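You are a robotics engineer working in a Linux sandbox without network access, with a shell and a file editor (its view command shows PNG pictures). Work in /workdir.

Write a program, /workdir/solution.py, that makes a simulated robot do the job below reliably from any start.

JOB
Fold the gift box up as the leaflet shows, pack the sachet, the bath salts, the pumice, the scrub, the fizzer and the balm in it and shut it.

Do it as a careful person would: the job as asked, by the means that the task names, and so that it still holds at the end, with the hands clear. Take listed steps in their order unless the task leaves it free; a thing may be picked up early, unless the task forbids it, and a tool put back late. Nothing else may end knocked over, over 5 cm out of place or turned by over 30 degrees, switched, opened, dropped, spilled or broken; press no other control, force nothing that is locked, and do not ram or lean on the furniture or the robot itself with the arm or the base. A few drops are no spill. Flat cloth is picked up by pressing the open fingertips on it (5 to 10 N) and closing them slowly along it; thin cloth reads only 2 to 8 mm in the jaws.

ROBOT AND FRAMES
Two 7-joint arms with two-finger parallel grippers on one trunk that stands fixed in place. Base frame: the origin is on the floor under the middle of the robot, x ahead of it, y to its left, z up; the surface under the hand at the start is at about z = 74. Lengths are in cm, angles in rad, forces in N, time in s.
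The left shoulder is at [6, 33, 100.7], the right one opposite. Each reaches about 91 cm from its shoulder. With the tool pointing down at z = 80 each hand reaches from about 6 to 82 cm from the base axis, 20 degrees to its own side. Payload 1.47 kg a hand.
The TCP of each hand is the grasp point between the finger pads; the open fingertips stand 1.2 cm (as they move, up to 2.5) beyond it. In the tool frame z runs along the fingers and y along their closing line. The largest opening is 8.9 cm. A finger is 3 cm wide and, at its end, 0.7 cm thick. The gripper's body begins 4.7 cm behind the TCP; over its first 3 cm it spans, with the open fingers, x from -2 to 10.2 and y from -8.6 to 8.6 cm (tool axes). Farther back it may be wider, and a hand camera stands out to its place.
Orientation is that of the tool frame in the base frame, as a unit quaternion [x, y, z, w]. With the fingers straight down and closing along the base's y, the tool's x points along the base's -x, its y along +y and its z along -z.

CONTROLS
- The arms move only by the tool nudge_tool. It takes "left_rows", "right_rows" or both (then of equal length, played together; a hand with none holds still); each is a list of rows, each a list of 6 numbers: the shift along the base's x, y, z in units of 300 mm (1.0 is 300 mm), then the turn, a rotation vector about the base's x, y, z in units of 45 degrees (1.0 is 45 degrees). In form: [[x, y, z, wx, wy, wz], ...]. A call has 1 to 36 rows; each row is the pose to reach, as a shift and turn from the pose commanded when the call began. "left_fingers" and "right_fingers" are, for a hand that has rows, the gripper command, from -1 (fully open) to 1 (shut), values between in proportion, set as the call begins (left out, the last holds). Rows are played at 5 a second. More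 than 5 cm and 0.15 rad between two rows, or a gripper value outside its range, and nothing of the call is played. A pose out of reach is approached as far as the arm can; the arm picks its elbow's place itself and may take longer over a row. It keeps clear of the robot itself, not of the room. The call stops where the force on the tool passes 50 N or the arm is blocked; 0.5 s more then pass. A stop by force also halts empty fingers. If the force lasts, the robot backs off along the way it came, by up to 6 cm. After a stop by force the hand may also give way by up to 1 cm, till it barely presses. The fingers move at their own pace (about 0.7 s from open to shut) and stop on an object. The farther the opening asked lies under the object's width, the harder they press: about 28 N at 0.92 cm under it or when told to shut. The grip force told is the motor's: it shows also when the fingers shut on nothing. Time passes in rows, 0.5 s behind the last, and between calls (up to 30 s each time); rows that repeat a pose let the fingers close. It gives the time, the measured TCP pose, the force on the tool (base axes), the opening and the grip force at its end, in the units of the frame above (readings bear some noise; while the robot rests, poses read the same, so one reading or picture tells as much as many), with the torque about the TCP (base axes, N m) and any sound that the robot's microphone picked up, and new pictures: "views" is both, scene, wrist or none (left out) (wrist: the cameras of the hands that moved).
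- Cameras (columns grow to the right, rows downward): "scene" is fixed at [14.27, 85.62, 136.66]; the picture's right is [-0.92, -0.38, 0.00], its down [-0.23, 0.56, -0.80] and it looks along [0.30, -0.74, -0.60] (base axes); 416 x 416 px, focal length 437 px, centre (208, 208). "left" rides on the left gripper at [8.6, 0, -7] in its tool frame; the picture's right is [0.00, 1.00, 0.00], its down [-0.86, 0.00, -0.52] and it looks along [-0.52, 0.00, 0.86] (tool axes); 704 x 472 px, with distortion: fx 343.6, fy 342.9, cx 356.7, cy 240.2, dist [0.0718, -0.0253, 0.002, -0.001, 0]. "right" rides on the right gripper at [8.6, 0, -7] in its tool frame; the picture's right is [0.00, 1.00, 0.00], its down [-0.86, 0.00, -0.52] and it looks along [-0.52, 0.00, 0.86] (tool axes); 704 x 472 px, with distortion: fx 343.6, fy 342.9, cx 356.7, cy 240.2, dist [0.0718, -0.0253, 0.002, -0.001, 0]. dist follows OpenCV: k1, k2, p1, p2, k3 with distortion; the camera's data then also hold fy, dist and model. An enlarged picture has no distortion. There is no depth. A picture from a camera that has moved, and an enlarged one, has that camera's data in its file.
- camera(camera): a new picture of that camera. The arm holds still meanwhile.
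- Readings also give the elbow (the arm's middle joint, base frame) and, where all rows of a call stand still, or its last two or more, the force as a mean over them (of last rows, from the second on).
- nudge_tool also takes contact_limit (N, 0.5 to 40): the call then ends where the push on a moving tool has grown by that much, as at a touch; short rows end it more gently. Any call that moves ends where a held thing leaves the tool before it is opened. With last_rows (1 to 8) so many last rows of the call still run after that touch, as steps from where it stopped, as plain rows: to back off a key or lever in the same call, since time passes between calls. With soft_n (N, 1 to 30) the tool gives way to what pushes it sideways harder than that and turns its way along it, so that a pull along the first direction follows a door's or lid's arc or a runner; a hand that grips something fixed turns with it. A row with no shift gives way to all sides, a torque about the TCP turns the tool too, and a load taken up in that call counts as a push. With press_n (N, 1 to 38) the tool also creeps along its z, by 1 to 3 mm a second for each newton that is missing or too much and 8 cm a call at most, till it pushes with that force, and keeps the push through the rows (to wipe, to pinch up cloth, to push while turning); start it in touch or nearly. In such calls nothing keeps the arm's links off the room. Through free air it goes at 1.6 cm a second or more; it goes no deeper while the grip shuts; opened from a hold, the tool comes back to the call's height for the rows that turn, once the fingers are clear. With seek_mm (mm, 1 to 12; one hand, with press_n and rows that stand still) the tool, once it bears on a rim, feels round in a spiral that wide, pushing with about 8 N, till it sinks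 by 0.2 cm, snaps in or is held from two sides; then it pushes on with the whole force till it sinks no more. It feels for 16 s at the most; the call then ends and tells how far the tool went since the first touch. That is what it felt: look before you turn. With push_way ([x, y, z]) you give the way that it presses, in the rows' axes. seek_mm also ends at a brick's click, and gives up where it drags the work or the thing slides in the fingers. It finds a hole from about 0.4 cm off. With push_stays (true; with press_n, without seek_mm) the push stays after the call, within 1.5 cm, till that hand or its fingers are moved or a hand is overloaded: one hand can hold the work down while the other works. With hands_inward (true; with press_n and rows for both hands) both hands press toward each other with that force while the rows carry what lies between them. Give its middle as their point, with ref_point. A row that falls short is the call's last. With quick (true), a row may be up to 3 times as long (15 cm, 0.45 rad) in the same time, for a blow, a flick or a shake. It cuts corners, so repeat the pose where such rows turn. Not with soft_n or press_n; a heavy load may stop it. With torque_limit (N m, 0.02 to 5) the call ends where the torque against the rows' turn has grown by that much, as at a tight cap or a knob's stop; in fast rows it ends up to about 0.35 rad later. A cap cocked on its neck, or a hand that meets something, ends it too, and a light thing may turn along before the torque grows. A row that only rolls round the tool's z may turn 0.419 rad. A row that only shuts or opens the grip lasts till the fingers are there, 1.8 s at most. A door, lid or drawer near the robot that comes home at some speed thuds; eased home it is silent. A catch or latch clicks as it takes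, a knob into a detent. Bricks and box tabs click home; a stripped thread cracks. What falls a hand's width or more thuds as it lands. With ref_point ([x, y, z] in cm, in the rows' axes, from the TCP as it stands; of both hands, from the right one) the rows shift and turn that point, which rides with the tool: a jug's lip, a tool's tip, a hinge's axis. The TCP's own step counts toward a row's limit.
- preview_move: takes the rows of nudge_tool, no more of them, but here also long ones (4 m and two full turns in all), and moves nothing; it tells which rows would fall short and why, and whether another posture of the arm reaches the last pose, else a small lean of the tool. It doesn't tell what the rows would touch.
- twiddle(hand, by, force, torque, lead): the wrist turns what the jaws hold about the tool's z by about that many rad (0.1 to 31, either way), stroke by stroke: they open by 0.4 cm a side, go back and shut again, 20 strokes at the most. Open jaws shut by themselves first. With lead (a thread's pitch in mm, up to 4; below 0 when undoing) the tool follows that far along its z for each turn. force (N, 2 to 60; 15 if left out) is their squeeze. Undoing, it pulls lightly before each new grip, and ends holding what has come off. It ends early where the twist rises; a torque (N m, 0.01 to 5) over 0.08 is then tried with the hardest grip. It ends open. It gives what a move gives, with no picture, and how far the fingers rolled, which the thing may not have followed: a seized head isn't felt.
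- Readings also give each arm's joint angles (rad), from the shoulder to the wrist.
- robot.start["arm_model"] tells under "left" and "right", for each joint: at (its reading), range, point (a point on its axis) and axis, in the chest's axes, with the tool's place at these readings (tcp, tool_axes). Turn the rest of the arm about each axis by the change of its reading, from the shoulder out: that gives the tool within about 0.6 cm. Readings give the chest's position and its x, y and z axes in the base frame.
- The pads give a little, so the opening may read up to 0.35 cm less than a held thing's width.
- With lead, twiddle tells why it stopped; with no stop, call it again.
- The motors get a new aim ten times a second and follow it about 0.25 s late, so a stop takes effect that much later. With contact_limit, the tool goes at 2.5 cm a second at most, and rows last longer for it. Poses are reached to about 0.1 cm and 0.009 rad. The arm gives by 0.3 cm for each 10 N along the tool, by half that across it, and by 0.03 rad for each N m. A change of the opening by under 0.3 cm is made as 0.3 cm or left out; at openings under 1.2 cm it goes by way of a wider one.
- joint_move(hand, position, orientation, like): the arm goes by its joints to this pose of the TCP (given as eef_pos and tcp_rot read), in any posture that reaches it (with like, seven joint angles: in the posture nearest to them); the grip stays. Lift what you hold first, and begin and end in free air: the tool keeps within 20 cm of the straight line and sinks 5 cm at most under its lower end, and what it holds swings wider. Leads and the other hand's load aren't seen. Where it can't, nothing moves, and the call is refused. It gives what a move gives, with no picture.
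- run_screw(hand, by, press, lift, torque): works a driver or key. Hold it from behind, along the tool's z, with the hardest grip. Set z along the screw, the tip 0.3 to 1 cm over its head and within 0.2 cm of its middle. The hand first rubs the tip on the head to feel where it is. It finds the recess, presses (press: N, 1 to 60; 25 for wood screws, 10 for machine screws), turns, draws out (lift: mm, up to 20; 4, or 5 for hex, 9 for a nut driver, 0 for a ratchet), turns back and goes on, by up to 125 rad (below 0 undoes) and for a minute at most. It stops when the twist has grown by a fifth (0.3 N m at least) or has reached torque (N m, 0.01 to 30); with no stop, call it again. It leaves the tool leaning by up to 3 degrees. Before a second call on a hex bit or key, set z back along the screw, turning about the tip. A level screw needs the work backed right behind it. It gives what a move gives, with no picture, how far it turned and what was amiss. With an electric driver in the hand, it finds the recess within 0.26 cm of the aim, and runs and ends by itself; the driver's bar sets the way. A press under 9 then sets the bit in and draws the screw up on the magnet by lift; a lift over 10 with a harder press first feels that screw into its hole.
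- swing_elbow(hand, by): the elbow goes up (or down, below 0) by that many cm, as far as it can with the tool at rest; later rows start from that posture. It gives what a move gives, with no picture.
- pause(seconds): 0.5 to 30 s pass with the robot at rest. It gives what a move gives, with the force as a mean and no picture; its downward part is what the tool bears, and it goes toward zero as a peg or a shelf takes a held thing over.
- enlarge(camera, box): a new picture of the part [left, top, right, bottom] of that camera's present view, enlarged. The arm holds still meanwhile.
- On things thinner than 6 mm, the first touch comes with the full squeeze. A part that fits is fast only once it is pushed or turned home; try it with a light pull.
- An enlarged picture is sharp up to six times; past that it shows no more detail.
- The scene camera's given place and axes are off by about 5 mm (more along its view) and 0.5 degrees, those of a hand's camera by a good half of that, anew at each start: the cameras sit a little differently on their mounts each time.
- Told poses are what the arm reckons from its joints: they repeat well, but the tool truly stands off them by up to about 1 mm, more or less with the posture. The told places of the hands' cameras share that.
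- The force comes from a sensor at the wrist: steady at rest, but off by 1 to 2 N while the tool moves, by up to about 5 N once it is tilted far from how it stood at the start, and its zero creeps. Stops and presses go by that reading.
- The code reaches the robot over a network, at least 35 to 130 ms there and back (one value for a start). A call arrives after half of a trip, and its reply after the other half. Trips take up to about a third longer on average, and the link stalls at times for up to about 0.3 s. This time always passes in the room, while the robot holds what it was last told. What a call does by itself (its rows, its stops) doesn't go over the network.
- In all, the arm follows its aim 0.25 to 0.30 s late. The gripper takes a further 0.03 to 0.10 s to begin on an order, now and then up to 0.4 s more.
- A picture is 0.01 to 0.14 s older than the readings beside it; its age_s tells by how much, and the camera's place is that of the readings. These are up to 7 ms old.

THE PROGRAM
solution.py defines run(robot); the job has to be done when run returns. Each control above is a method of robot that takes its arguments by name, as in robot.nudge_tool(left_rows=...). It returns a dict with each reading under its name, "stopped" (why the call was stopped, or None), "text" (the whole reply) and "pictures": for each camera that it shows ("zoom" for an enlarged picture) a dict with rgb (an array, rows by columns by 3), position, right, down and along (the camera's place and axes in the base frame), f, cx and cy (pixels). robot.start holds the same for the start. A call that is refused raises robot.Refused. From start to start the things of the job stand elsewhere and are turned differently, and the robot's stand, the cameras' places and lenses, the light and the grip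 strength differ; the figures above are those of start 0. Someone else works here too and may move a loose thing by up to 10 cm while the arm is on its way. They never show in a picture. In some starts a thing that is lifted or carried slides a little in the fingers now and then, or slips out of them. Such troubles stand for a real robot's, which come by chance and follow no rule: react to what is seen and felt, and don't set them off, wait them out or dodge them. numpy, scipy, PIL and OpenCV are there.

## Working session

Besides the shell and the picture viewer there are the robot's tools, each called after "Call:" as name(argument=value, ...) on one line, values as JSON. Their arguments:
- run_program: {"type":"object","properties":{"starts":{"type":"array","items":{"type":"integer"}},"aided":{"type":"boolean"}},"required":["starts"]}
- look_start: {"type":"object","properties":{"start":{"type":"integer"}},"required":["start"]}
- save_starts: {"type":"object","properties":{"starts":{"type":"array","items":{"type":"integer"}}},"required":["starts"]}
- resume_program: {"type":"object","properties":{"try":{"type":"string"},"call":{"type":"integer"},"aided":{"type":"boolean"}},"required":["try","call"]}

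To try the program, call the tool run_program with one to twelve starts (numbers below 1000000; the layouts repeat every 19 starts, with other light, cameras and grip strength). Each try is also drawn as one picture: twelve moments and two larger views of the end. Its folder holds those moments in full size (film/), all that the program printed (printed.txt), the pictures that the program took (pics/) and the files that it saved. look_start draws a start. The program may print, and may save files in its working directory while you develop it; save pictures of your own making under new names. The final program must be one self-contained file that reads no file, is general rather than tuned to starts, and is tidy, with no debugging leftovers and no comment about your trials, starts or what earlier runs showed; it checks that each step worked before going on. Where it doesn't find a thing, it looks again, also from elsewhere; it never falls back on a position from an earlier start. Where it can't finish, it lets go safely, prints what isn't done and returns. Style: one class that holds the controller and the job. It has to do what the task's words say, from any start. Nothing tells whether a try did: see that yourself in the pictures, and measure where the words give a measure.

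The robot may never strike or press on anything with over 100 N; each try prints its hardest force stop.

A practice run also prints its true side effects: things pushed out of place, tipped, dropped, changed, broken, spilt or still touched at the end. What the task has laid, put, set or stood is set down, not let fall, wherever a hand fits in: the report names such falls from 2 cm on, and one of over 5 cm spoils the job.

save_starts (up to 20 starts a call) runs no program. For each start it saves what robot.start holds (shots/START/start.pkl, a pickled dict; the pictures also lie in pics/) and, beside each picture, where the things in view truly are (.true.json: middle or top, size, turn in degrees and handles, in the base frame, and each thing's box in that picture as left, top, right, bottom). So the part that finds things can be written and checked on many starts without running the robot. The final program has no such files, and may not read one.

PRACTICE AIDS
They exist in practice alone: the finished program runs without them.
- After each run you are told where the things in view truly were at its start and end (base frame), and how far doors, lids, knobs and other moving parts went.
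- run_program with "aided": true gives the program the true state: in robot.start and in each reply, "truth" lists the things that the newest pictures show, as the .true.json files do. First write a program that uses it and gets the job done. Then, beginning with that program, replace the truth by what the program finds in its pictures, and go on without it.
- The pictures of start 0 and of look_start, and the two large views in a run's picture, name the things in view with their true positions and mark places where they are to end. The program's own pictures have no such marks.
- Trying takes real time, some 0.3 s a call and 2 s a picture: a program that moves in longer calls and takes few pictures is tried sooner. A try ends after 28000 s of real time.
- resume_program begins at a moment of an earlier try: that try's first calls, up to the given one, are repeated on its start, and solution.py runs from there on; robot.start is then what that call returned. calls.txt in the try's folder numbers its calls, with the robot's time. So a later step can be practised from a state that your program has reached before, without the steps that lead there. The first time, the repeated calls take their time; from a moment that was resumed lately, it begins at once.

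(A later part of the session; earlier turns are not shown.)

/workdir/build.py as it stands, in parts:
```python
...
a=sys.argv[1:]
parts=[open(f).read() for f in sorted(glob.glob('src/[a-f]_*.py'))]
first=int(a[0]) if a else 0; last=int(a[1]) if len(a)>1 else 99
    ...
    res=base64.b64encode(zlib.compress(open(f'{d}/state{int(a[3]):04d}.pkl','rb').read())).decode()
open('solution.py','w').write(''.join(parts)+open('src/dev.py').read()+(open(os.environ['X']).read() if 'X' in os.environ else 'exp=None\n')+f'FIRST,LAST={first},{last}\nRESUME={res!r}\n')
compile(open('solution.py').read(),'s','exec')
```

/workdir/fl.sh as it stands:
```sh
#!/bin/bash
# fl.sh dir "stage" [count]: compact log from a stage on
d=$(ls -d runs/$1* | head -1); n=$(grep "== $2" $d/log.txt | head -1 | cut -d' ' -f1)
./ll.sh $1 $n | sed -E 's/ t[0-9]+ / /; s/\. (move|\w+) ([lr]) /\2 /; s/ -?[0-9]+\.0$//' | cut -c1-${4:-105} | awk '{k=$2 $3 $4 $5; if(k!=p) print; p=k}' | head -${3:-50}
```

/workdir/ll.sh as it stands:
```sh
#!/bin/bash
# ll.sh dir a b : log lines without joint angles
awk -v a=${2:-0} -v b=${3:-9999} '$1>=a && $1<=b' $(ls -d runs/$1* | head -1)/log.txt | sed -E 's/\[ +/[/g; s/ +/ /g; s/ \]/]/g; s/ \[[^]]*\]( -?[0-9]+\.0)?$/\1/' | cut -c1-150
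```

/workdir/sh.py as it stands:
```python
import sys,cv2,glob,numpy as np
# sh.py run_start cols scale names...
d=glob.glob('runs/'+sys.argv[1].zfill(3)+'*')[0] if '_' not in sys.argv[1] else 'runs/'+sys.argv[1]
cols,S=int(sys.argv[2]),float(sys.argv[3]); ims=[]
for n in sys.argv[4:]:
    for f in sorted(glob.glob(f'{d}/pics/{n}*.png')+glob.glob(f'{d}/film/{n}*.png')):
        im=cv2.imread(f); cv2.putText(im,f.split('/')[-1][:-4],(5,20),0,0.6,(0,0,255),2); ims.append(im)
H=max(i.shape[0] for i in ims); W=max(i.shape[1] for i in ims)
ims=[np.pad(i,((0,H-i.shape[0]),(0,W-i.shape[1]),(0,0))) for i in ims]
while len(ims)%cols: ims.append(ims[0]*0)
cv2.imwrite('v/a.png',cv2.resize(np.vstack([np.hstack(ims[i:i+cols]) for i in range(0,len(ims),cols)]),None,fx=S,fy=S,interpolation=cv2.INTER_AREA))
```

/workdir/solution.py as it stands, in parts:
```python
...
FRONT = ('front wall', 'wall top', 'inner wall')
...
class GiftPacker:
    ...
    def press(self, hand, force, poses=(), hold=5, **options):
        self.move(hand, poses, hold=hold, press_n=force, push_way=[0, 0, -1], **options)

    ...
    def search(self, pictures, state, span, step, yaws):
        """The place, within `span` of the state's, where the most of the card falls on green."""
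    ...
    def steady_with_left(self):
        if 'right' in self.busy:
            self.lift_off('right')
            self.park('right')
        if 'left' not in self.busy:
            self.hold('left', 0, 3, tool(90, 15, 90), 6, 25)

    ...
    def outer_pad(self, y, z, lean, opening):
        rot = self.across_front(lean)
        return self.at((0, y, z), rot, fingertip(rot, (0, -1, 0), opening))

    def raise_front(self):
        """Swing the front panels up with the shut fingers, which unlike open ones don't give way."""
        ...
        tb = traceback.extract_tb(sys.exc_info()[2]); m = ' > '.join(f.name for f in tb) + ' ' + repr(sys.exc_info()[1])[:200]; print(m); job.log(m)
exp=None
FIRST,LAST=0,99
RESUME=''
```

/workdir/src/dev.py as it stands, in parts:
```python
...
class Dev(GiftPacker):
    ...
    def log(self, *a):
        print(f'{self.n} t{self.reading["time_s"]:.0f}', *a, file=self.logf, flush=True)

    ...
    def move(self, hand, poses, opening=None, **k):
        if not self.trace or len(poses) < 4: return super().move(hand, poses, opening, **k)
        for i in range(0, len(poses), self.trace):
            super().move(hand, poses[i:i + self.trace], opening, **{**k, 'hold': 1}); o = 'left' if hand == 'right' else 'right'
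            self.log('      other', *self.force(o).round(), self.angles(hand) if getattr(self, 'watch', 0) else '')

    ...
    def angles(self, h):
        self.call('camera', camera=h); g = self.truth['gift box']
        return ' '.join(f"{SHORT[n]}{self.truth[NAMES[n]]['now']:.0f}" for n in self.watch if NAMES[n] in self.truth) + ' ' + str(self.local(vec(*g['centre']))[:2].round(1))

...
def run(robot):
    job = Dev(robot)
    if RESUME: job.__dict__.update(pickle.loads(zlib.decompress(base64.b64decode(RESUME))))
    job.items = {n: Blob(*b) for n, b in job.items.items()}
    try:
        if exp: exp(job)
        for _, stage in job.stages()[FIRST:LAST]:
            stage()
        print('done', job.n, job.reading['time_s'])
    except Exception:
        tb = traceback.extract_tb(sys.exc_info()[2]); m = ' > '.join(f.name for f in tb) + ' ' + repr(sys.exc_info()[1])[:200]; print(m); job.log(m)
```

```bash
cd /workdir; for s in 190 191 193 195; do echo "## $s"; d=runs/067_start$s; n=$(grep "== the front wall" $d/log.txt | head -1 | cut -d' ' -f1); awk -v n=$n '$1>=n' $d/log.txt | grep -v '   \.' | grep -v "held thing" | sed -E 's/ t[0-9]+ / /; s/ nw[0-9].*//' | cut -c1-110; done; ./fl.sh 067_start193 "the front wall" 60 | tail -42
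```

```text
## 190
267 look30 r 171/219 39.82 15.65 -12.3 e(-0.1 0.1 -0.3)
267 == the front wall
271 look31 r 48/63 39.94 15.75 -12.3 e(-0.1 0.3 -0.3)
279 look32 r 45/57 40.14 16.01 -12.3 e(0.0 0.2 0.7) wt12/6 iw13/19
324 SHORT right 1.16 [-1.225, -1.019, 1.939, 1.913, 1.094, 1.093, 0.45]
329 SWING 39 [3.99, -9.79, 119.19]
331 look33 r 139/177 40.25 15.82 -12.5 e(-0.2 0.1 0.5) fwr53 wt55/34 iw50/70
335 look34 r 81/133 40.22 15.88 -12.7 e(-0.2 0.2 0.3) fwr53 wt55/34 iw50/70
373 SHORT right 1.23 [-1.192, -1.093, 1.876, 1.913, 1.169, 1.154, 0.419]
379 look35 r 141/178 40.29 15.93 -12.5 e(-0.2 0.1 0.5) fwr54 wt55/35 iw50/71
382 SWING 33 [-7.49, -11.7, 116.62]
384 look36 r 77/125 40.35 16.02 -12.6 e(-0.2 0.2 0.4) fwr53 wt55/35 iw50/71
393 SHORT right 0.83 [-1.154, -1.271, 1.73, 1.885, 1.307, 1.344, 0.38]
422 SHORT right 1.38 [-1.171, -1.196, 1.805, 1.901, 1.279, 1.23, 0.382]
428 look37 r 140/180 40.80 16.34 -12.2 e(-0.2 0.1 -0.2) fwr54 wt55/35 iw50/72
428 run > fold_front > ensure > ensure RuntimeError('the front wall has failed')
## 191
273 look29 r 176/277 59.40 24.87 -1.3 e(-0.1 0.1 -0.3)
273 == the front wall
277 look30 r 51/63 59.34 24.91 -1.3 e(-0.2 0.1 -0.3)
285 look31 r 41/51 59.51 25.11 -0.9 e(-0.2 0.1 0.1) wt12/16 iw11/5
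327 SHORT right 0.93 [-1.791, -1.309, 2.1, 1.093, 0.913, 0.965, 0.51]
333 look32 r 133/204 59.77 25.16 -1.5 e(-0.0 0.1 -0.5) fwr53 wt55/34 iw50/70
336 SWING 31 [10.09, -6.8, 114.32]
338 look33 r 93/132 59.72 25.10 -1.5 e(-0.2 0.0 -0.5) fwr53 wt55/34 iw50/70
347 SHORT right 0.94 [-1.726, -1.508, 1.742, 1.058, 1.29, 1.175, 0.436]
371 SHORT right 0.88 [-1.74, -1.489, 1.789, 1.047, 1.25, 1.129, 0.443]
377 look34 r 123/178 60.07 25.33 -1.2 e(-0.1 0.0 -0.2) fwr53 wt55/34 iw50/71
381 look35 r 93/133 60.03 25.26 -1.1 e(-0.2 -0.0 -0.1) fwr53 wt55/34 iw50/71
414 SHORT right 0.88 [-1.763, -1.447, 1.862, 1.037, 1.183, 1.101, 0.44]
420 look36 r 121/180 60.15 25.27 -0.7 e(-0.2 0.1 -0.7) fwr53 wt55/34 iw50/72
420 run > fold_front > ensure > ensure RuntimeError('the front wall has failed')
## 193
274 look27 r 193/236 48.41 24.18 -1.0 e(-0.1 0.1 -0.0)
274 == the front wall
278 look28 r 45/56 48.35 24.18 -1.0 e(-0.2 0.1 -0.0)
286 look29 r 42/52 48.60 24.39 -0.7 e(0.0 -0.0 0.3) wt11/15 iw10/5
310 HEARD click, click
318 look30 r 116/160 48.66 24.48 -1.1 e(-0.0 0.1 -0.1) fwr67/90 wt50/80 iw15/99
321 SWING 39 [6.9, -7.2, 115.61]
323 look31 r 85/141 48.69 24.45 -1.1 e(-0.0 0.0 -0.1) fwr67/90 wt50/80 iw15/99
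332 STOP stopped in row 2 (left hand): the force on the tool passed its limit at 50 N (the readings are from a
347 look32 lr 362/392 49.10 24.77 -1.1 e(0.0 -0.0 -0.1) fwr90 wt89/80 iw90/99
351 look33 l 107/108 49.15 24.77 -0.9 e(0.1 -0.0 0.1) fwr90 wt89/80 iw90/99
358 look34 r 114/176 49.16 24.89 -0.9 e(0.1 0.1 0.1) fwr90 wt89/80 iw90/99
396 SHORT right 1.36 [-1.606, -1.37, 1.831, 1.244, 1.29, 1.372, 0.374]
402 look35 r 119/178 49.37 24.87 -1.9 e(-0.0 0.1 0.1) fwr90 wt90/84 iw90/95
402 run > fold_front > ensure > ensure RuntimeError('the front wall has failed')
## 195
259 look27 r 154/202 45.20 21.81 14.3 e(-0.1 0.2 0.3)
259 == the front wall
263 look28 r 47/60 45.20 21.80 14.3 e(-0.1 0.2 0.3)
272 look29 r 61/79 44.90 23.00 14.2 e(0.0 0.3 0.2) iw2
287 look30 lr 414/420 44.99 22.81 14.0 e(-0.0 0.1 -0.0) iw2
291 look31 l 113/116 45.00 22.80 14.1 e(0.0 0.1 0.1) iw2
298 look32 r 47/59 44.95 22.99 14.1 e(-0.1 0.3 0.1) iw2
306 look33 r 46/58 45.05 23.13 14.2 e(-0.1 0.2 0.2) wt11/16 iw11/4
330 HEARD click, click
338 look34 r 81/148 45.11 23.18 14.1 e(-0.1 0.3 0.1) fwr90 wt90/80 iw90/99
339 look35 r 88/142 44.95 23.65 14.3 e(-0.2 0.7 0.3) fwr56/90 wt55/80 iw50/99
342 SWING 36 [12.29, -7.61, 114.8]
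344 look36 r 82/148 45.05 23.18 13.8 e(-0.2 0.3 -0.2) fwr56/90 wt55/80 iw50/99
348 look37 r 62/129 45.00 23.73 14.1 e(-0.3 0.8 0.1) fwr56/90 wt55/80 iw50/99
349 look38 r 62/129 45.00 23.73 14.1 e(-0.3 0.8 0.1) fwr56/90 wt55/80 iw50/99
390 SHORT right 1.32 [-1.52, -1.389, 1.77, 1.349, 1.342, 1.41, 0.068]
396 look39 r 73/143 45.24 23.60 13.9 e(-0.2 0.3 -0.1) fwr90 wt90/85 iw90/94
397 look40 r 74/143 45.21 23.59 14.0 e(-0.2 0.3 0.0) fwr90 wt90/85 iw90/94
397 run > fold_front > ensure > ensure RuntimeError('the front wall has failed')
291 r [0.01 -6.78 7.55] [0.3 -1.4 1.7] 0.0 g23
292 r [0.01 -14.2 5.82] [0.1 -0.2 0.2] 0.0 g23
293 r [0. -14.11 5.68] [0.2 -0.6 -0.2] 4.97 g0
294 r [-0.02 -6.95 6.15] [0.9 -2.4 0.6] 4.97 g0
295 r [-0. -6.33 5.5] [-0.3 -2.4 3.1] 4.6 g1
296 r [0.17 -6.3 4.63] [-2.6 -9.2 11.1] 4.28 g0
297 r [-0.08 -6.29 3.38] [0.8 0.1 3.5] 4.32 g0
298 r [-0.07 -6.22 2.7] [-0.3 0.6 5.3] 4.36 g1
299 r [-0.05 -6.2 1.77] [0.2 0.9 4.] 4.32 g0
300 r [-0.05 -6.7 1.73] [1.1 -0.1 2.9] 3.2 g4
301 r [-0.01 -7.27 1.73] [-1. -2.6 4.1] 2.16 g25
302 r [0.01 -7.34 1.86] [-0.6 -2.2 3.7] 2.0 g21
303 r [-0.01 -7.33 1.96] [-2.3 -4.1 8.3] 2.0 g21
304 r [-0.01 -7.53 2.02] [-2.9 -6. 6.7] 1.6 g28
305 r [-0.01 -7.5 2.] [-2. -3.5 8.] 1.6 g28
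306 r [0.02 -7.68 2.03] [-1.5 -3.3 7.6] 1.23 g28
307 r [0.04 -7.81 1.92] [-1.4 -3.8 7.] 0.92 g28
308 r [0.04 -7.8 1.92] [-5.4 -7.6 14.] 0.92 g28
309 r [0.04 -7.69 1.9] [1. 4. 11.1] 1.23 g28
310 HEARD click, click
310 r [0.04 -7.81 1.79] [-4.4 -5.7 13.3] 0.96 g28
312 r [0.03 -7.84 1.74] [0.2 -0.4 0.4] 2.24 g0
313 r [-0.04 -7.82 5.65] [0.1 -0.3 0.2] 2.24 g0
314 r [-0.05 -7.78 9.78] [0.4 -0.1 -0.1] 2.24 g0
315 r [-0.01 -7.84 11.58] [0.7 0. -0.1] 2.24 g0
316 r [6.57 -18.61 18.75] [0.2 -0.1 0.] 2.24 g0
317 r [6.63 -18.59 18.68] [0.3 -0.3 0.1] 2.24 g0
318 look30 r 116/160 48.66 24.48 -1.1 e(-0.0 0.1 -0.1) fwr67/90 wt50/80 iw15/99 nw92 nfe83/90 nbe88 fw88 
319 r [6.7 -18.64 18.68] [0.2 -0.3 0.1] 2.24 g0
320 r [-0.01 -16.07 12.29] [0.2 -0.7 -0.4] 5.04 g0
321 r [0.03 -15.99 12.26] [0.1 -0.3 0.2] 5.04 g0
321 SWING 39
322 r [0. -16. 12.06] [0.2 -0.3 0.] 5.04 g0
323 look31 r 85/141 48.69 24.45 -1.1 e(-0.0 0.0 -0.1) fwr67/90 wt50/80 iw15/99 nw92 nfe83/90 nbe88 fw88 f
324 r [0. -14.09 5.72] [0.4 -0.3 -0.1] 5.04 g0
325 r [0.03 -6.97 6.13] [0.5 -0.9 0.3] 5.04 g0
326 r [0.11 -6.34 5.3] [-0.2 -1.6 -0.3] 4.68 g1
327 r [0.06 -6.42 3.83] [-0.5 -2.9 -0.9] 4.12 g0
328 r [0.05 -6.5 3.09] [0.4 -0.3 0.] 4.16 g0
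329 r [0.05 -6.51 2.28] [0.2 -0.2 0.] 4.16 g0
330 r [0.02 -6.51 1.47] [0.3 -0.2 0.] 4.16 g0
331 r [-0.01 -6.8 1.53] [0.9 -1.4 -0.4] 3.16 g0
```

```bash
cd /workdir && cat > multi.py <<'EOF'
# multi.py first last rundir:n ... : one build that resumes any of these moments
import sys,base64,zlib,glob,os,re
a=sys.argv[1:]; res={}
for x in a[2:]:
    d,n=x.split(':'); t=float(re.search(r'^%s (\S+) s'%n,open(f'runs/{d}/calls.txt').read(),re.M).group(1))
    res[t]=base64.b64encode(zlib.compress(open(f'runs/{d}/state{int(n):04d}.pkl','rb').read())).decode()
dev=open('src/dev.py').read().replace("    if RESUME: job","    RESUME=RESUMES[min(RESUMES,key=lambda t:abs(t-robot.start['time_s']))]\n    if RESUME: job")
open('solution.py','w').write(''.join(open(f).read() for f in sorted(glob.glob('src/[a-f]_*.py')))+dev+(open(os.environ['X']).read() if 'X' in os.environ else 'exp=None\n')+f'FIRST,LAST={a[0]},{a[1]}\nRESUMES={res!r}\n')
compile(open('solution.py').read(),'s','exec'); print(list(res))
EOF
cat > x.py <<'EOF'
def exp(s):
    s.watch=FRONT; s.clicks=0; s.steady_with_left(); s.raise_front()
    def go(y,z,lean,o,cmd=None,**k):
        s.move('right',[s.outer_pad(y,z,lean,o)],o if cmd is None else cmd,step=0.7,**k); s.log('   A',lean,s.angles('right'))
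    s.log('   A',s.angles('right'))
    s.move('right', [s.outer_pad(-16, 4, 45, 5)], 5, hold=3)
    for p in ((-13, 3.4, 50), (-11, 3.4, 60), (-8.3, 4, 60)): go(*p,5)
    for lean in (50,42,35): go(-8.3,4,lean,4.6)
    for lean in (30,20,10,0): go(-8.4,3.9,lean,4.2)
    for z in (3.1,2.3,1.5): go(-8.6,z,0,4.2)
    go(-8.4,1.5,0,3.2,hold=3); go(-8.4,1.5,0,2.2,0,hold=4)
    for _ in range(2):
        for lean in (-6,-12,-1): go(-8.35+min(lean,0)*-0.03,1.5,lean,s.reading['right_opening'],0,hold=2)
        s.press('right',15); s.log('   A',s.angles('right'))
EOF
X=x.py python3 multi.py 0 0 067_start190:267 067_start191:273
cat > an.sh <<'EOF'
#!/bin/bash
./ll.sh $1 $2 $3 | sed -E 's/ t[0-9]+ / /' | awk '/ A /{ $1="";$2=""; print p, "|", $0; next} /HEARD|STOP/{print substr($0,1,70); next} {p=$1" "$5" "$6" "$7" "$8" "$9" "$10" "$11" "$12}' | sed -E 's/ +/ /g'
EOF
chmod +x an.sh
```

```text
[431.3, 435.2]
```

Call:
resume_program(try="067_start190", call=267, aided=true)

```text
start 190: the program ran to its end; ended at 502 s after 68 calls; force stops 0; side effects: gift box is still touched; gift box front is still touched; gift box inner is still touched; picture: runs/068_start190/film.png
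truly, at the start (base frame, cm): gift box middle [38.0, 16.4, 74.1], turned 2.0 degrees; sachet middle [53.0, -29.7, 75.6], turned -125.0 degrees; gift box inside top [38.0, 16.6, 74.3], turned 2.0 degrees; bath salts middle [33.9, -25.4, 75.7], turned -134.0 degrees; pumice middle [46.2, -24.1, 75.5], turned -129.0 degrees; scrub middle [39.3, -18.7, 75.6], turned -137.0 degrees; fizzer middle [47.5, -36.5, 75.6], turned -129.0 degrees; balm middle [40.7, -31.0, 75.4], turned -119.0 degrees; gift box right front ear middle [50.4, 6.1, 74.1], turned to -0.0 degrees (shut 90.0, open 0.0); gift box wall top middle [38.5, 3.1, 74.1], turned to -0.0 degrees (shut 90.0, open 0.0); gift box front wall middle [38.4, 5.8, 74.1], turned to -0.0 degrees (shut 90.0, open 0.0); gift box inner wall middle [38.6, 0.4, 74.1], turned to 0.0 degrees (shut 90.0, open 0.0); gift box leaflet middle [65.7, 12.9, 87.3], turned -95.0 degrees; gift box right side middle [50.1, 16.8, 74.1], turned to 0.0 degrees (shut 90.0, open 0.0); gift box left front ear middle [26.4, 5.2, 74.1], turned to -0.0 degrees (shut 90.0, open 0.0); pink toiletry tray middle [43.5, -27.5, 74.6], turned -129.0 degrees
truly, at the end (base frame, cm): gift box middle [40.5, 15.9, 74.1], turned -12.0 degrees; sachet middle [53.0, -29.7, 75.6], turned -125.0 degrees; gift box inside top [40.6, 16.1, 74.3], turned -12.0 degrees; bath salts middle [33.9, -25.4, 75.7], turned -134.0 degrees; pumice middle [46.2, -24.1, 75.5], turned -129.0 degrees; scrub middle [39.3, -18.7, 75.6], turned -137.0 degrees; balm middle [40.7, -31.0, 75.4], turned -119.0 degrees; gift box inner wall middle [39.0, 8.6, 76.9], turned to 119.0 degrees (shut 90.0, open 0.0); gift box front wall middle [38.8, 8.0, 76.6], turned to 90.5 degrees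 (shut 90.0, open 0.0); gift box wall top middle [38.9, 8.3, 79.1], turned to 60.5 degrees (shut 90.0, open 0.0); gift box right front ear middle [45.6, 6.9, 76.7], turned to 90.0 degrees (shut 90.0, open 0.0); gift box back wall middle [42.7, 26.3, 74.1], turned to 0.0 degrees (shut 90.0, open 0.0); gift box left back ear middle [35.3, 25.1, 76.6], turned to 89.6 degrees (shut 90.0, open 0.0); gift box right back ear middle [49.1, 22.3, 76.6], turned to 86.1 degrees (shut 90.0, open 0.0); gift box left side middle [31.0, 18.0, 76.6], turned to 88.1 degrees (shut 90.0, open 0.0); gift box right side middle [50.1, 13.9, 76.6], turned to 88.0 degrees (shut 90.0, open 0.0)
truly, parts that move: gift box right front ear turns from 90 (shut) to 0 (open) degrees: -0 at the start, -27.9 to 142.3 on the way, 90 at the end; gift box wall top turns from 90 (shut) to 0 (open) degrees: -0 at the start, -0 to 60.5 on the way, 60.5 at the end; gift box front wall turns from 90 (shut) to 0 (open) degrees: -0 at the start, -0 to 91 on the way, 90.5 at the end; gift box inner wall turns from 90 (shut) to 0 (open) degrees: 0 at the start, 0 to 121.8 on the way, 119 at the end; gift box right side turns from 90 (shut) to 0 (open) degrees: 0 at the start, 0 to 146.6 on the way, 88 at the end; gift box left front ear turns from 90 (shut) to 0 (open) degrees: -0 at the start, -61.1 to 144.9 on the way, 90 at the end; gift box lid turns from 90 (shut) to 0 (open) degrees: 0 at the start, 0 to 0.3 on the way, -0 at the end; gift box back wall turns from 90 (shut) to 0 (open) degrees: -0 at the start, -7.2 to 0.6 on the way, 0 at the end
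done 335 501.6
```

Call:
resume_program(try="067_start191", call=273, aided=true)

```text
start 191: the program ran to its end; ended at 505 s after 68 calls; force stops 0; side effects: gift box is still touched; gift box front is still touched; gift box inner is still touched; picture: runs/069_start191/film.png
truly, at the start (base frame, cm): gift box middle [67.9, 23.4, 74.1], turned 38.0 degrees; sachet middle [58.6, -13.4, 75.6], turned 65.0 degrees; gift box inside top [67.8, 23.6, 74.3], turned 38.0 degrees; bath salts middle [78.1, -14.5, 75.7], turned 56.0 degrees; pumice middle [66.2, -17.9, 75.5], turned 61.0 degrees; scrub middle [74.0, -22.0, 75.6], turned 53.0 degrees; fizzer middle [62.8, -5.8, 75.6], turned 61.0 degrees; balm middle [70.5, -10.2, 75.4], turned 71.0 degrees; gift box left back ear middle [51.9, 24.2, 74.1], turned to 0.0 degrees (shut 90.0, open 0.0); gift box left side middle [58.4, 16.0, 74.1], turned to 0.0 degrees (shut 90.0, open 0.0); gift box left lid wing middle [46.2, 33.0, 74.1], turned to 0.0 degrees (shut 90.0, open 0.0); gift box left front ear middle [65.1, 7.5, 74.1], turned to -0.0 degrees (shut 90.0, open 0.0); gift box back wall middle [61.3, 31.7, 74.1], turned to -0.0 degrees (shut 90.0, open 0.0); gift box lid middle [55.1, 39.6, 74.1], turned to -0.0 degrees (shut 90.0, open 0.0); gift box front wall middle [74.4, 15.1, 74.1], turned to -0.0 degrees (shut 90.0, open 0.0); gift box lid flap middle [49.2, 47.2, 74.1], turned to 0.0 degrees (shut 90.0, open 0.0)
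truly, at the end (base frame, cm): gift box middle [60.0, 25.3, 74.1], turned 0.0 degrees; sachet middle [58.6, -13.4, 75.6], turned 65.0 degrees; gift box inside top [60.0, 25.5, 74.3], turned 0.0 degrees; bath salts middle [78.1, -14.5, 75.7], turned 56.0 degrees; pumice middle [66.2, -17.9, 75.5], turned 61.0 degrees; scrub middle [74.0, -22.0, 75.6], turned 53.0 degrees; fizzer middle [62.8, -5.8, 75.6], turned 61.0 degrees; balm middle [70.5, -10.2, 75.4], turned 71.0 degrees; gift box inner wall middle [59.9, 17.8, 76.9], turned to 119.0 degrees (shut 90.0, open 0.0); gift box front wall middle [59.9, 17.2, 76.6], turned to 90.5 degrees (shut 90.0, open 0.0); gift box wall top middle [59.9, 17.5, 79.1], turned to 60.5 degrees (shut 90.0, open 0.0); gift box left front ear middle [53.1, 17.5, 76.7], turned to 89.9 degrees (shut 90.0, open 0.0); gift box back wall middle [60.1, 35.9, 74.2], turned to 0.0 degrees (shut 90.0, open 0.0); gift box right front ear middle [66.8, 17.4, 76.7], turned to 89.9 degrees (shut 90.0, open 0.0); gift box left back ear middle [53.0, 33.0, 76.6], turned to 92.9 degrees (shut 90.0, open 0.0); gift box right back ear middle [67.1, 33.1, 76.6], turned to 89.1 degrees (shut 90.0, open 0.0)
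truly, parts that move: gift box left back ear turns from 90 (shut) to 0 (open) degrees: 0 at the start, -27.9 to 157.5 on the way, 92.9 at the end; gift box left side turns from 90 (shut) to 0 (open) degrees: 0 at the start, 0 to 146.6 on the way, 86.1 at the end; gift box left lid wing turns from 90 (shut) to 0 (open) degrees: 0 at the start, 0 to 0.1 on the way, 0.1 at the end; gift box left front ear turns from 90 (shut) to 0 (open) degrees: -0 at the start, -27.9 to 145.7 on the way, 89.9 at the end; gift box back wall turns from 90 (shut) to 0 (open) degrees: -0 at the start, -0 to 0.6 on the way, 0 at the end; gift box lid turns from 90 (shut) to 0 (open) degrees: -0 at the start, -0 to -0 on the way, -0 at the end; gift box front wall turns from 90 (shut) to 0 (open) degrees: -0 at the start, -0 to 91.6 on the way, 90.5 at the end; gift box lid flap turns from 90 (shut) to 0 (open) degrees: 0 at the start, 0 to 0 on the way, 0 at the end
done 341 504.8
```

```bash
cd /workdir; ./an.sh 068; echo; ./an.sh 069
```

```text
285 [-0.03 -14.22 5.76] [-0.1 0.1 -1.1] 0.0 g20 | fwr47 wt9 iw19
288 [0.02 -11.25 5.2] [-0.1 -0.8 -0.8] 4.95 g0 | 50 fwr75 wt10 iw20
290 [0.05 -9.67 5.44] [-1. -1.4 -0.1] 5.01 g0 | 60 fwr82 wt10 iw20
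292 [0.04 -7.09 6.05] [-0.4 -3.4 -0.2] 5.01 g1 | 60 fwr90 wt15 iw26
294 [0.07 -6.95 5.72] [-1.1 -4.9 0.9] 4.56 g1 | 50 fwr91 wt20 iw34
296 [0.07 -6.69 5.51] [-0.1 -5. 2.] 4.59 g2 | 42 fwr91 wt25 iw39
298 [0.09 -6.52 5.29] [-1.8 -5.7 2.6] 4.59 g2 | 35 fwr91 wt31 iw41
300 [0.1 -6.6 5.13] [-2. -4.5 4.8] 4.2 g2 | 30 fwr91 wt34 iw44
302 [0.09 -6.46 4.76] [-1.2 -3.4 4.4] 4.17 g1 | 20 fwr91 wt45 iw45
304 [0.08 -6.39 4.44] [-0.8 -4.3 4.4] 4.2 g3 | 10 fwr91 wt52 iw47
306 [0.21 -6.44 4.46] [-3. -10.9 12.3] 4.17 g0 | 0 fwr91 wt52 iw53
308 STOP stopped in row 3 (right hand): the held thing left the tool; 
309 [0.2 -6.44 3.29] [0.7 -2.4 6.1] 4.29 g2 | 0 fwr91 wt55 iw67
311 [0.21 -6.46 2.53] [0.8 -2.7 6.9] 4.32 g4 | 0 fwr91 wt56 iw77
313 STOP stopped in row 3 (right hand): the held thing left the tool; 
314 [0.01 -6.56 1.5] [-1.3 1.4 -0.6] 4.23 g2 | 0 fwr88 wt55 iw78
316 [0.05 -6.9 1.54] [-2. -0.3 -0.3] 3.48 g6 | 0 fwr88 wt39 iw104
318 [0.15 -8. 1.5] [-3. -9.1 -0.2] 0.93 g24 | 0 fwr91 wt58 iw122
320 [0.18 -8.06 1.63] [-3.5 -10.4 2.1] 1.11 g28 | -6 fwr91 wt59 iw120
322 [0.34 -8.09 1.62] [-1.6 -14.8 3.4] 1.47 g27 | -12 fwr91 wt60 iw120
324 [0.31 -7.85 1.5] [2.5 -1.9 -4.4] 0.93 g24 | -1 fwr90 wt60 iw120
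326 [0.31 -7.85 1.5] [-4.5 -9.1 13.5] 0.93 g24 | fwr90 wt60 iw120
328 [0.31 -7.93 1.45] [-6. -12.2 13.9] 1.17 g28 | -6 fwr91 wt60 iw119
330 [0.37 -8.05 1.28] [-5.6 -20.6 15.6] 1.68 g27 | -12 fwr91 wt60 iw119
332 [0.41 -7.8 1.16] [0.5 -6.3 6.7] 0.93 g24 | -1 fwr90 wt60 iw119
334 [0.41 -7.79 1.16] [-1.9 -8.8 14.1] 0.93 g25 | fwr90 wt60 iw119

291 [-0.03 -14.14 5.77] [0.3 0.1 -0.4] 0.0 g21 | fwr48 wt18 iw7
294 [0.03 -11.25 5.25] [0.6 -1.6 0.6] 4.99 g0 | 50 fwr76 wt19 iw7
296 [0. -9.57 5.44] [0. -1.1 -0.5] 4.95 g0 | 60 fwr85 wt19 iw7
298 [0.1 -7.25 6.] [-1. -5.7 0.5] 5.04 g1 | 60 fwr91 wt29 iw11
300 [0.13 -6.93 5.95] [-1.8 -5.2 3.7] 4.69 g2 | 50 fwr92 wt36 iw15
302 [0.13 -6.69 5.68] [-1.3 -5.1 2.8] 4.64 g2 | 42 fwr92 wt45 iw17
304 [0.18 -6.47 5.64] [0.1 -4.2 4.2] 4.64 g2 | 35 fwr92 wt45 iw23
306 [0.15 -6.6 5.44] [-0.4 -3.9 5.6] 4.11 g5 | 30 fwr92 wt47 iw30
308 [0.17 -6.45 5.15] [0.2 -3.5 6.] 4.0 g2 | 20 fwr91 wt50 iw39
310 [0.2 -6.34 4.88] [0.2 -3.6 7.] 4.07 g3 | 10 fwr91 wt46 iw54
312 [0.22 -6.33 4.51] [-0.4 -5.2 7.5] 4.05 g2 | 0 fwr91 wt48 iw64
314 STOP stopped in row 3 (right hand): the held thing left the tool; 
315 [0.19 -6.39 3.48] [0.7 -2.5 7.3] 4.11 g2 | 0 fwr91 wt50 iw80
317 [0.23 -6.41 2.86] [2.3 -2.9 8.5] 4.2 g4 | 0 fwr91 wt50 iw88
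319 [0.13 -6.35 1.74] [0.4 -2. 5.9] 4.36 g2 | 0 fwr91 wt50 iw98
321 STOP stopped in row 3 (right hand): the held thing left the tool; 
322 [0.05 -6.74 1.54] [1.8 -0.6 -0.7] 3.28 g2 | 0 fwr89 wt46 iw100
324 [0.11 -7.84 1.51] [-3. -8.9 1.5] 0.92 g28 | 0 fwr91 wt58 iw122
326 [0.17 -7.86 1.66] [-3. -8.9 3.] 1.08 g28 | -6 fwr91 wt59 iw120
328 [0.37 -7.83 1.6] [-4.1 -12.8 4.2] 1.36 g27 | -12 fwr91 wt60 iw119
330 [0.15 -7.79 1.52] [6. 1.7 -3.] 0.92 g28 | -1 fwr90 wt60 iw120
332 [0.15 -7.78 1.53] [-1.3 -4.3 11.8] 0.92 g28 | fwr90 wt60 iw120
334 [0.18 -7.81 1.49] [-7.7 -11.4 16.6] 0.99 g28 | -6 fwr90 wt60 iw119
336 [0.47 -7.82 1.36] [-7.1 -16.2 17.7] 1.47 g27 | -12 fwr91 wt61 iw119
338 [0.45 -7.64 1.26] [7.9 1.1 8.5] 0.97 g27 | -1 fwr90 wt60 iw119
340 [0.44 -7.64 1.26] [4.1 -1.4 14.] 0.97 g27 | fwr90 wt60 iw119
```

```bash
cd /workdir && sed -i "s/s.watch=FRONT;/s.watch=FRONT+('near wall','far wall');/; /for _ in range(2):/,\$d" x.py && X=x.py python3 multi.py 0 0 067_start193:274
```

```text
[457.0]
```

Call:
resume_program(try="067_start193", call=274, aided=true)

```text
start 193: the program ran to its end; ended at 514 s after 50 calls; force stops 0; side effects: gift box is still touched; gift box front is still touched; gift box inner is still touched; picture: runs/070_start193/film.png
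truly, at the start (base frame, cm): gift box middle [57.6, 26.9, 74.1], turned -8.0 degrees; sachet middle [55.6, -4.4, 75.6], turned -16.0 degrees; gift box inside top [57.7, 27.0, 74.3], turned -8.0 degrees; bath salts middle [57.4, -23.9, 75.7], turned -25.0 degrees; pumice middle [52.3, -12.6, 75.5], turned -20.0 degrees; scrub middle [49.4, -20.8, 75.6], turned -28.0 degrees; fizzer middle [63.7, -7.4, 75.6], turned -20.0 degrees; balm middle [60.6, -15.6, 75.4], turned -10.0 degrees; gift box left front ear middle [44.2, 17.9, 74.1], turned to -0.0 degrees (shut 90.0, open 0.0); gift box front wall middle [56.1, 16.4, 74.1], turned to -0.0 degrees (shut 90.0, open 0.0); gift box left side middle [45.7, 28.6, 74.1], turned to 0.0 degrees (shut 90.0, open 0.0); gift box wall top middle [55.8, 13.7, 74.1], turned to -0.0 degrees (shut 90.0, open 0.0); gift box inner wall middle [55.4, 11.0, 74.1], turned to 0.0 degrees (shut 90.0, open 0.0); pink toiletry tray middle [56.5, -14.1, 74.6], turned -20.0 degrees; gift box left back ear middle [47.2, 39.0, 74.1], turned to 0.0 degrees (shut 90.0, open 0.0); gift box back wall middle [59.1, 37.3, 74.1], turned to -0.0 degrees (shut 90.0, open 0.0)
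truly, at the end (base frame, cm): gift box middle [48.7, 24.3, 74.1], turned -1.0 degrees; sachet middle [55.6, -4.4, 75.6], turned -16.0 degrees; gift box inside top [48.7, 24.5, 74.3], turned -1.0 degrees; bath salts middle [57.4, -23.9, 75.7], turned -25.0 degrees; pumice middle [52.3, -12.6, 75.5], turned -20.0 degrees; scrub middle [49.4, -20.8, 75.6], turned -28.0 degrees; fizzer middle [63.7, -7.4, 75.6], turned -20.0 degrees; balm middle [60.6, -15.6, 75.4], turned -10.0 degrees; gift box wall top middle [48.5, 16.4, 78.9], turned to 95.4 degrees (shut 90.0, open 0.0); gift box inner wall middle [48.6, 17.6, 76.7], turned to 64.1 degrees (shut 90.0, open 0.0); gift box front wall middle [48.5, 16.1, 76.6], turned to 88.7 degrees (shut 90.0, open 0.0); gift box left front ear middle [41.8, 16.6, 76.5], turned to 89.6 degrees (shut 90.0, open 0.0); gift box right front ear middle [55.3, 16.3, 76.5], turned to 89.5 degrees (shut 90.0, open 0.0); gift box back wall middle [48.9, 34.9, 74.2], turned to 0.0 degrees (shut 90.0, open 0.0); gift box right back ear middle [55.8, 32.0, 76.5], turned to 89.8 degrees (shut 90.0, open 0.0); gift box left back ear middle [41.9, 32.3, 76.5], turned to 89.3 degrees (shut 90.0, open 0.0)
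truly, parts that move: gift box left front ear turns from 90 (shut) to 0 (open) degrees: -0 at the start, -54.7 to 142.7 on the way, 89.6 at the end; gift box front wall turns from 90 (shut) to 0 (open) degrees: -0 at the start, -0 to 90.7 on the way, 88.7 at the end; gift box left side turns from 90 (shut) to 0 (open) degrees: 0 at the start, 0 to 153.4 on the way, 86.9 at the end; gift box wall top turns from 90 (shut) to 0 (open) degrees: -0 at the start, -0 to 98.4 on the way, 95.4 at the end; gift box inner wall turns from 90 (shut) to 0 (open) degrees: 0 at the start, 0 to 64.1 on the way, 64.1 at the end; gift box left back ear turns from 90 (shut) to 0 (open) degrees: 0 at the start, -54.7 to 151.2 on the way, 89.3 at the end; gift box back wall turns from 90 (shut) to 0 (open) degrees: -0 at the start, -0 to -0 on the way, 0 at the end; gift box lid turns from 90 (shut) to 0 (open) degrees: 0 at the start, 0 to 0 on the way, -0 at the end
done 324 514.1
```

```bash
cd /workdir; ./an.sh 070; python3 sh.py 070_start193 3 0.6 $(ls runs/070_start193/pics | grep png | tail -9 | head -6 | cut -c1-3)
```

```text
292 [-0.11 -14.18 5.83] [0.3 -0.2 0.] 0.0 g23 | fwr46 wt17 iw8 nw87 fw83
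295 [0.01 -11.29 5.21] [0.7 -1.1 0.3] 4.97 g0 | 50 fwr72 wt18 iw8 nw87 fw82
297 [-0.08 -9.57 5.47] [0.5 -1.3 -0.1] 4.97 g0 | 60 fwr81 wt18 iw8 nw87 fw82
299 [-0.01 -6.98 6.1] [1. -2.3 0.5] 4.97 g0 | 60 fwr90 wt25 iw12 nw87 fw82
301 [-0.09 -6.69 5.83] [-0.7 -2.7 2.7] 4.6 g0 | 50 fwr91 wt34 iw16 nw87 fw82
303 [-0.09 -6.52 5.61] [-1. -2.9 3.] 4.6 g1 | 42 fwr91 wt41 iw18 nw87 fw82
305 [-0.1 -6.35 5.46] [-0.1 -2.4 2.9] 4.6 g0 | 35 fwr91 wt47 iw18 nw87 fw82
307 [-0.08 -6.38 5.23] [0.5 0.3 4.5] 4.24 g2 | 30 fwr91 wt54 iw19 nw87 fw82
309 [-0.12 -6.33 4.87] [0. -1.4 4.2] 4.2 g1 | 20 fwr91 wt65 iw19 nw87 fw82
311 [-0.1 -6.21 4.48] [0. -0.7 4.4] 4.24 g1 | 10 fwr91 wt75 iw19 nw87 fw82
313 [0.15 -6.3 4.58] [-3.4 -9.1 11.3] 4.16 g0 | 0 fwr91 wt81 iw16 nw87 fw82
315 [-0.17 -6.3 3.23] [0.6 1.3 3.5] 4.24 g1 | 0 fwr91 wt98 iw18 nw87 fw82
317 [-0.11 -6.22 2.57] [0.2 0.4 4.6] 4.24 g0 | 0 fwr91 wt98 iw26 nw87 fw82
319 [-0.16 -6.26 1.73] [0.2 0.9 3.7] 4.24 g1 | 0 fwr90 wt98 iw35 nw87 fw82
321 [-0.1 -6.68 1.66] [0.6 0. 2.1] 3.28 g4 | 0 fwr90 wt98 iw46 nw87 fw82
323 [-0.05 -7.28 1.63] [-0.7 -0.5 2.5] 2.2 g24 | 0 fwr89 wt95 iw64 nw87 fw82
```

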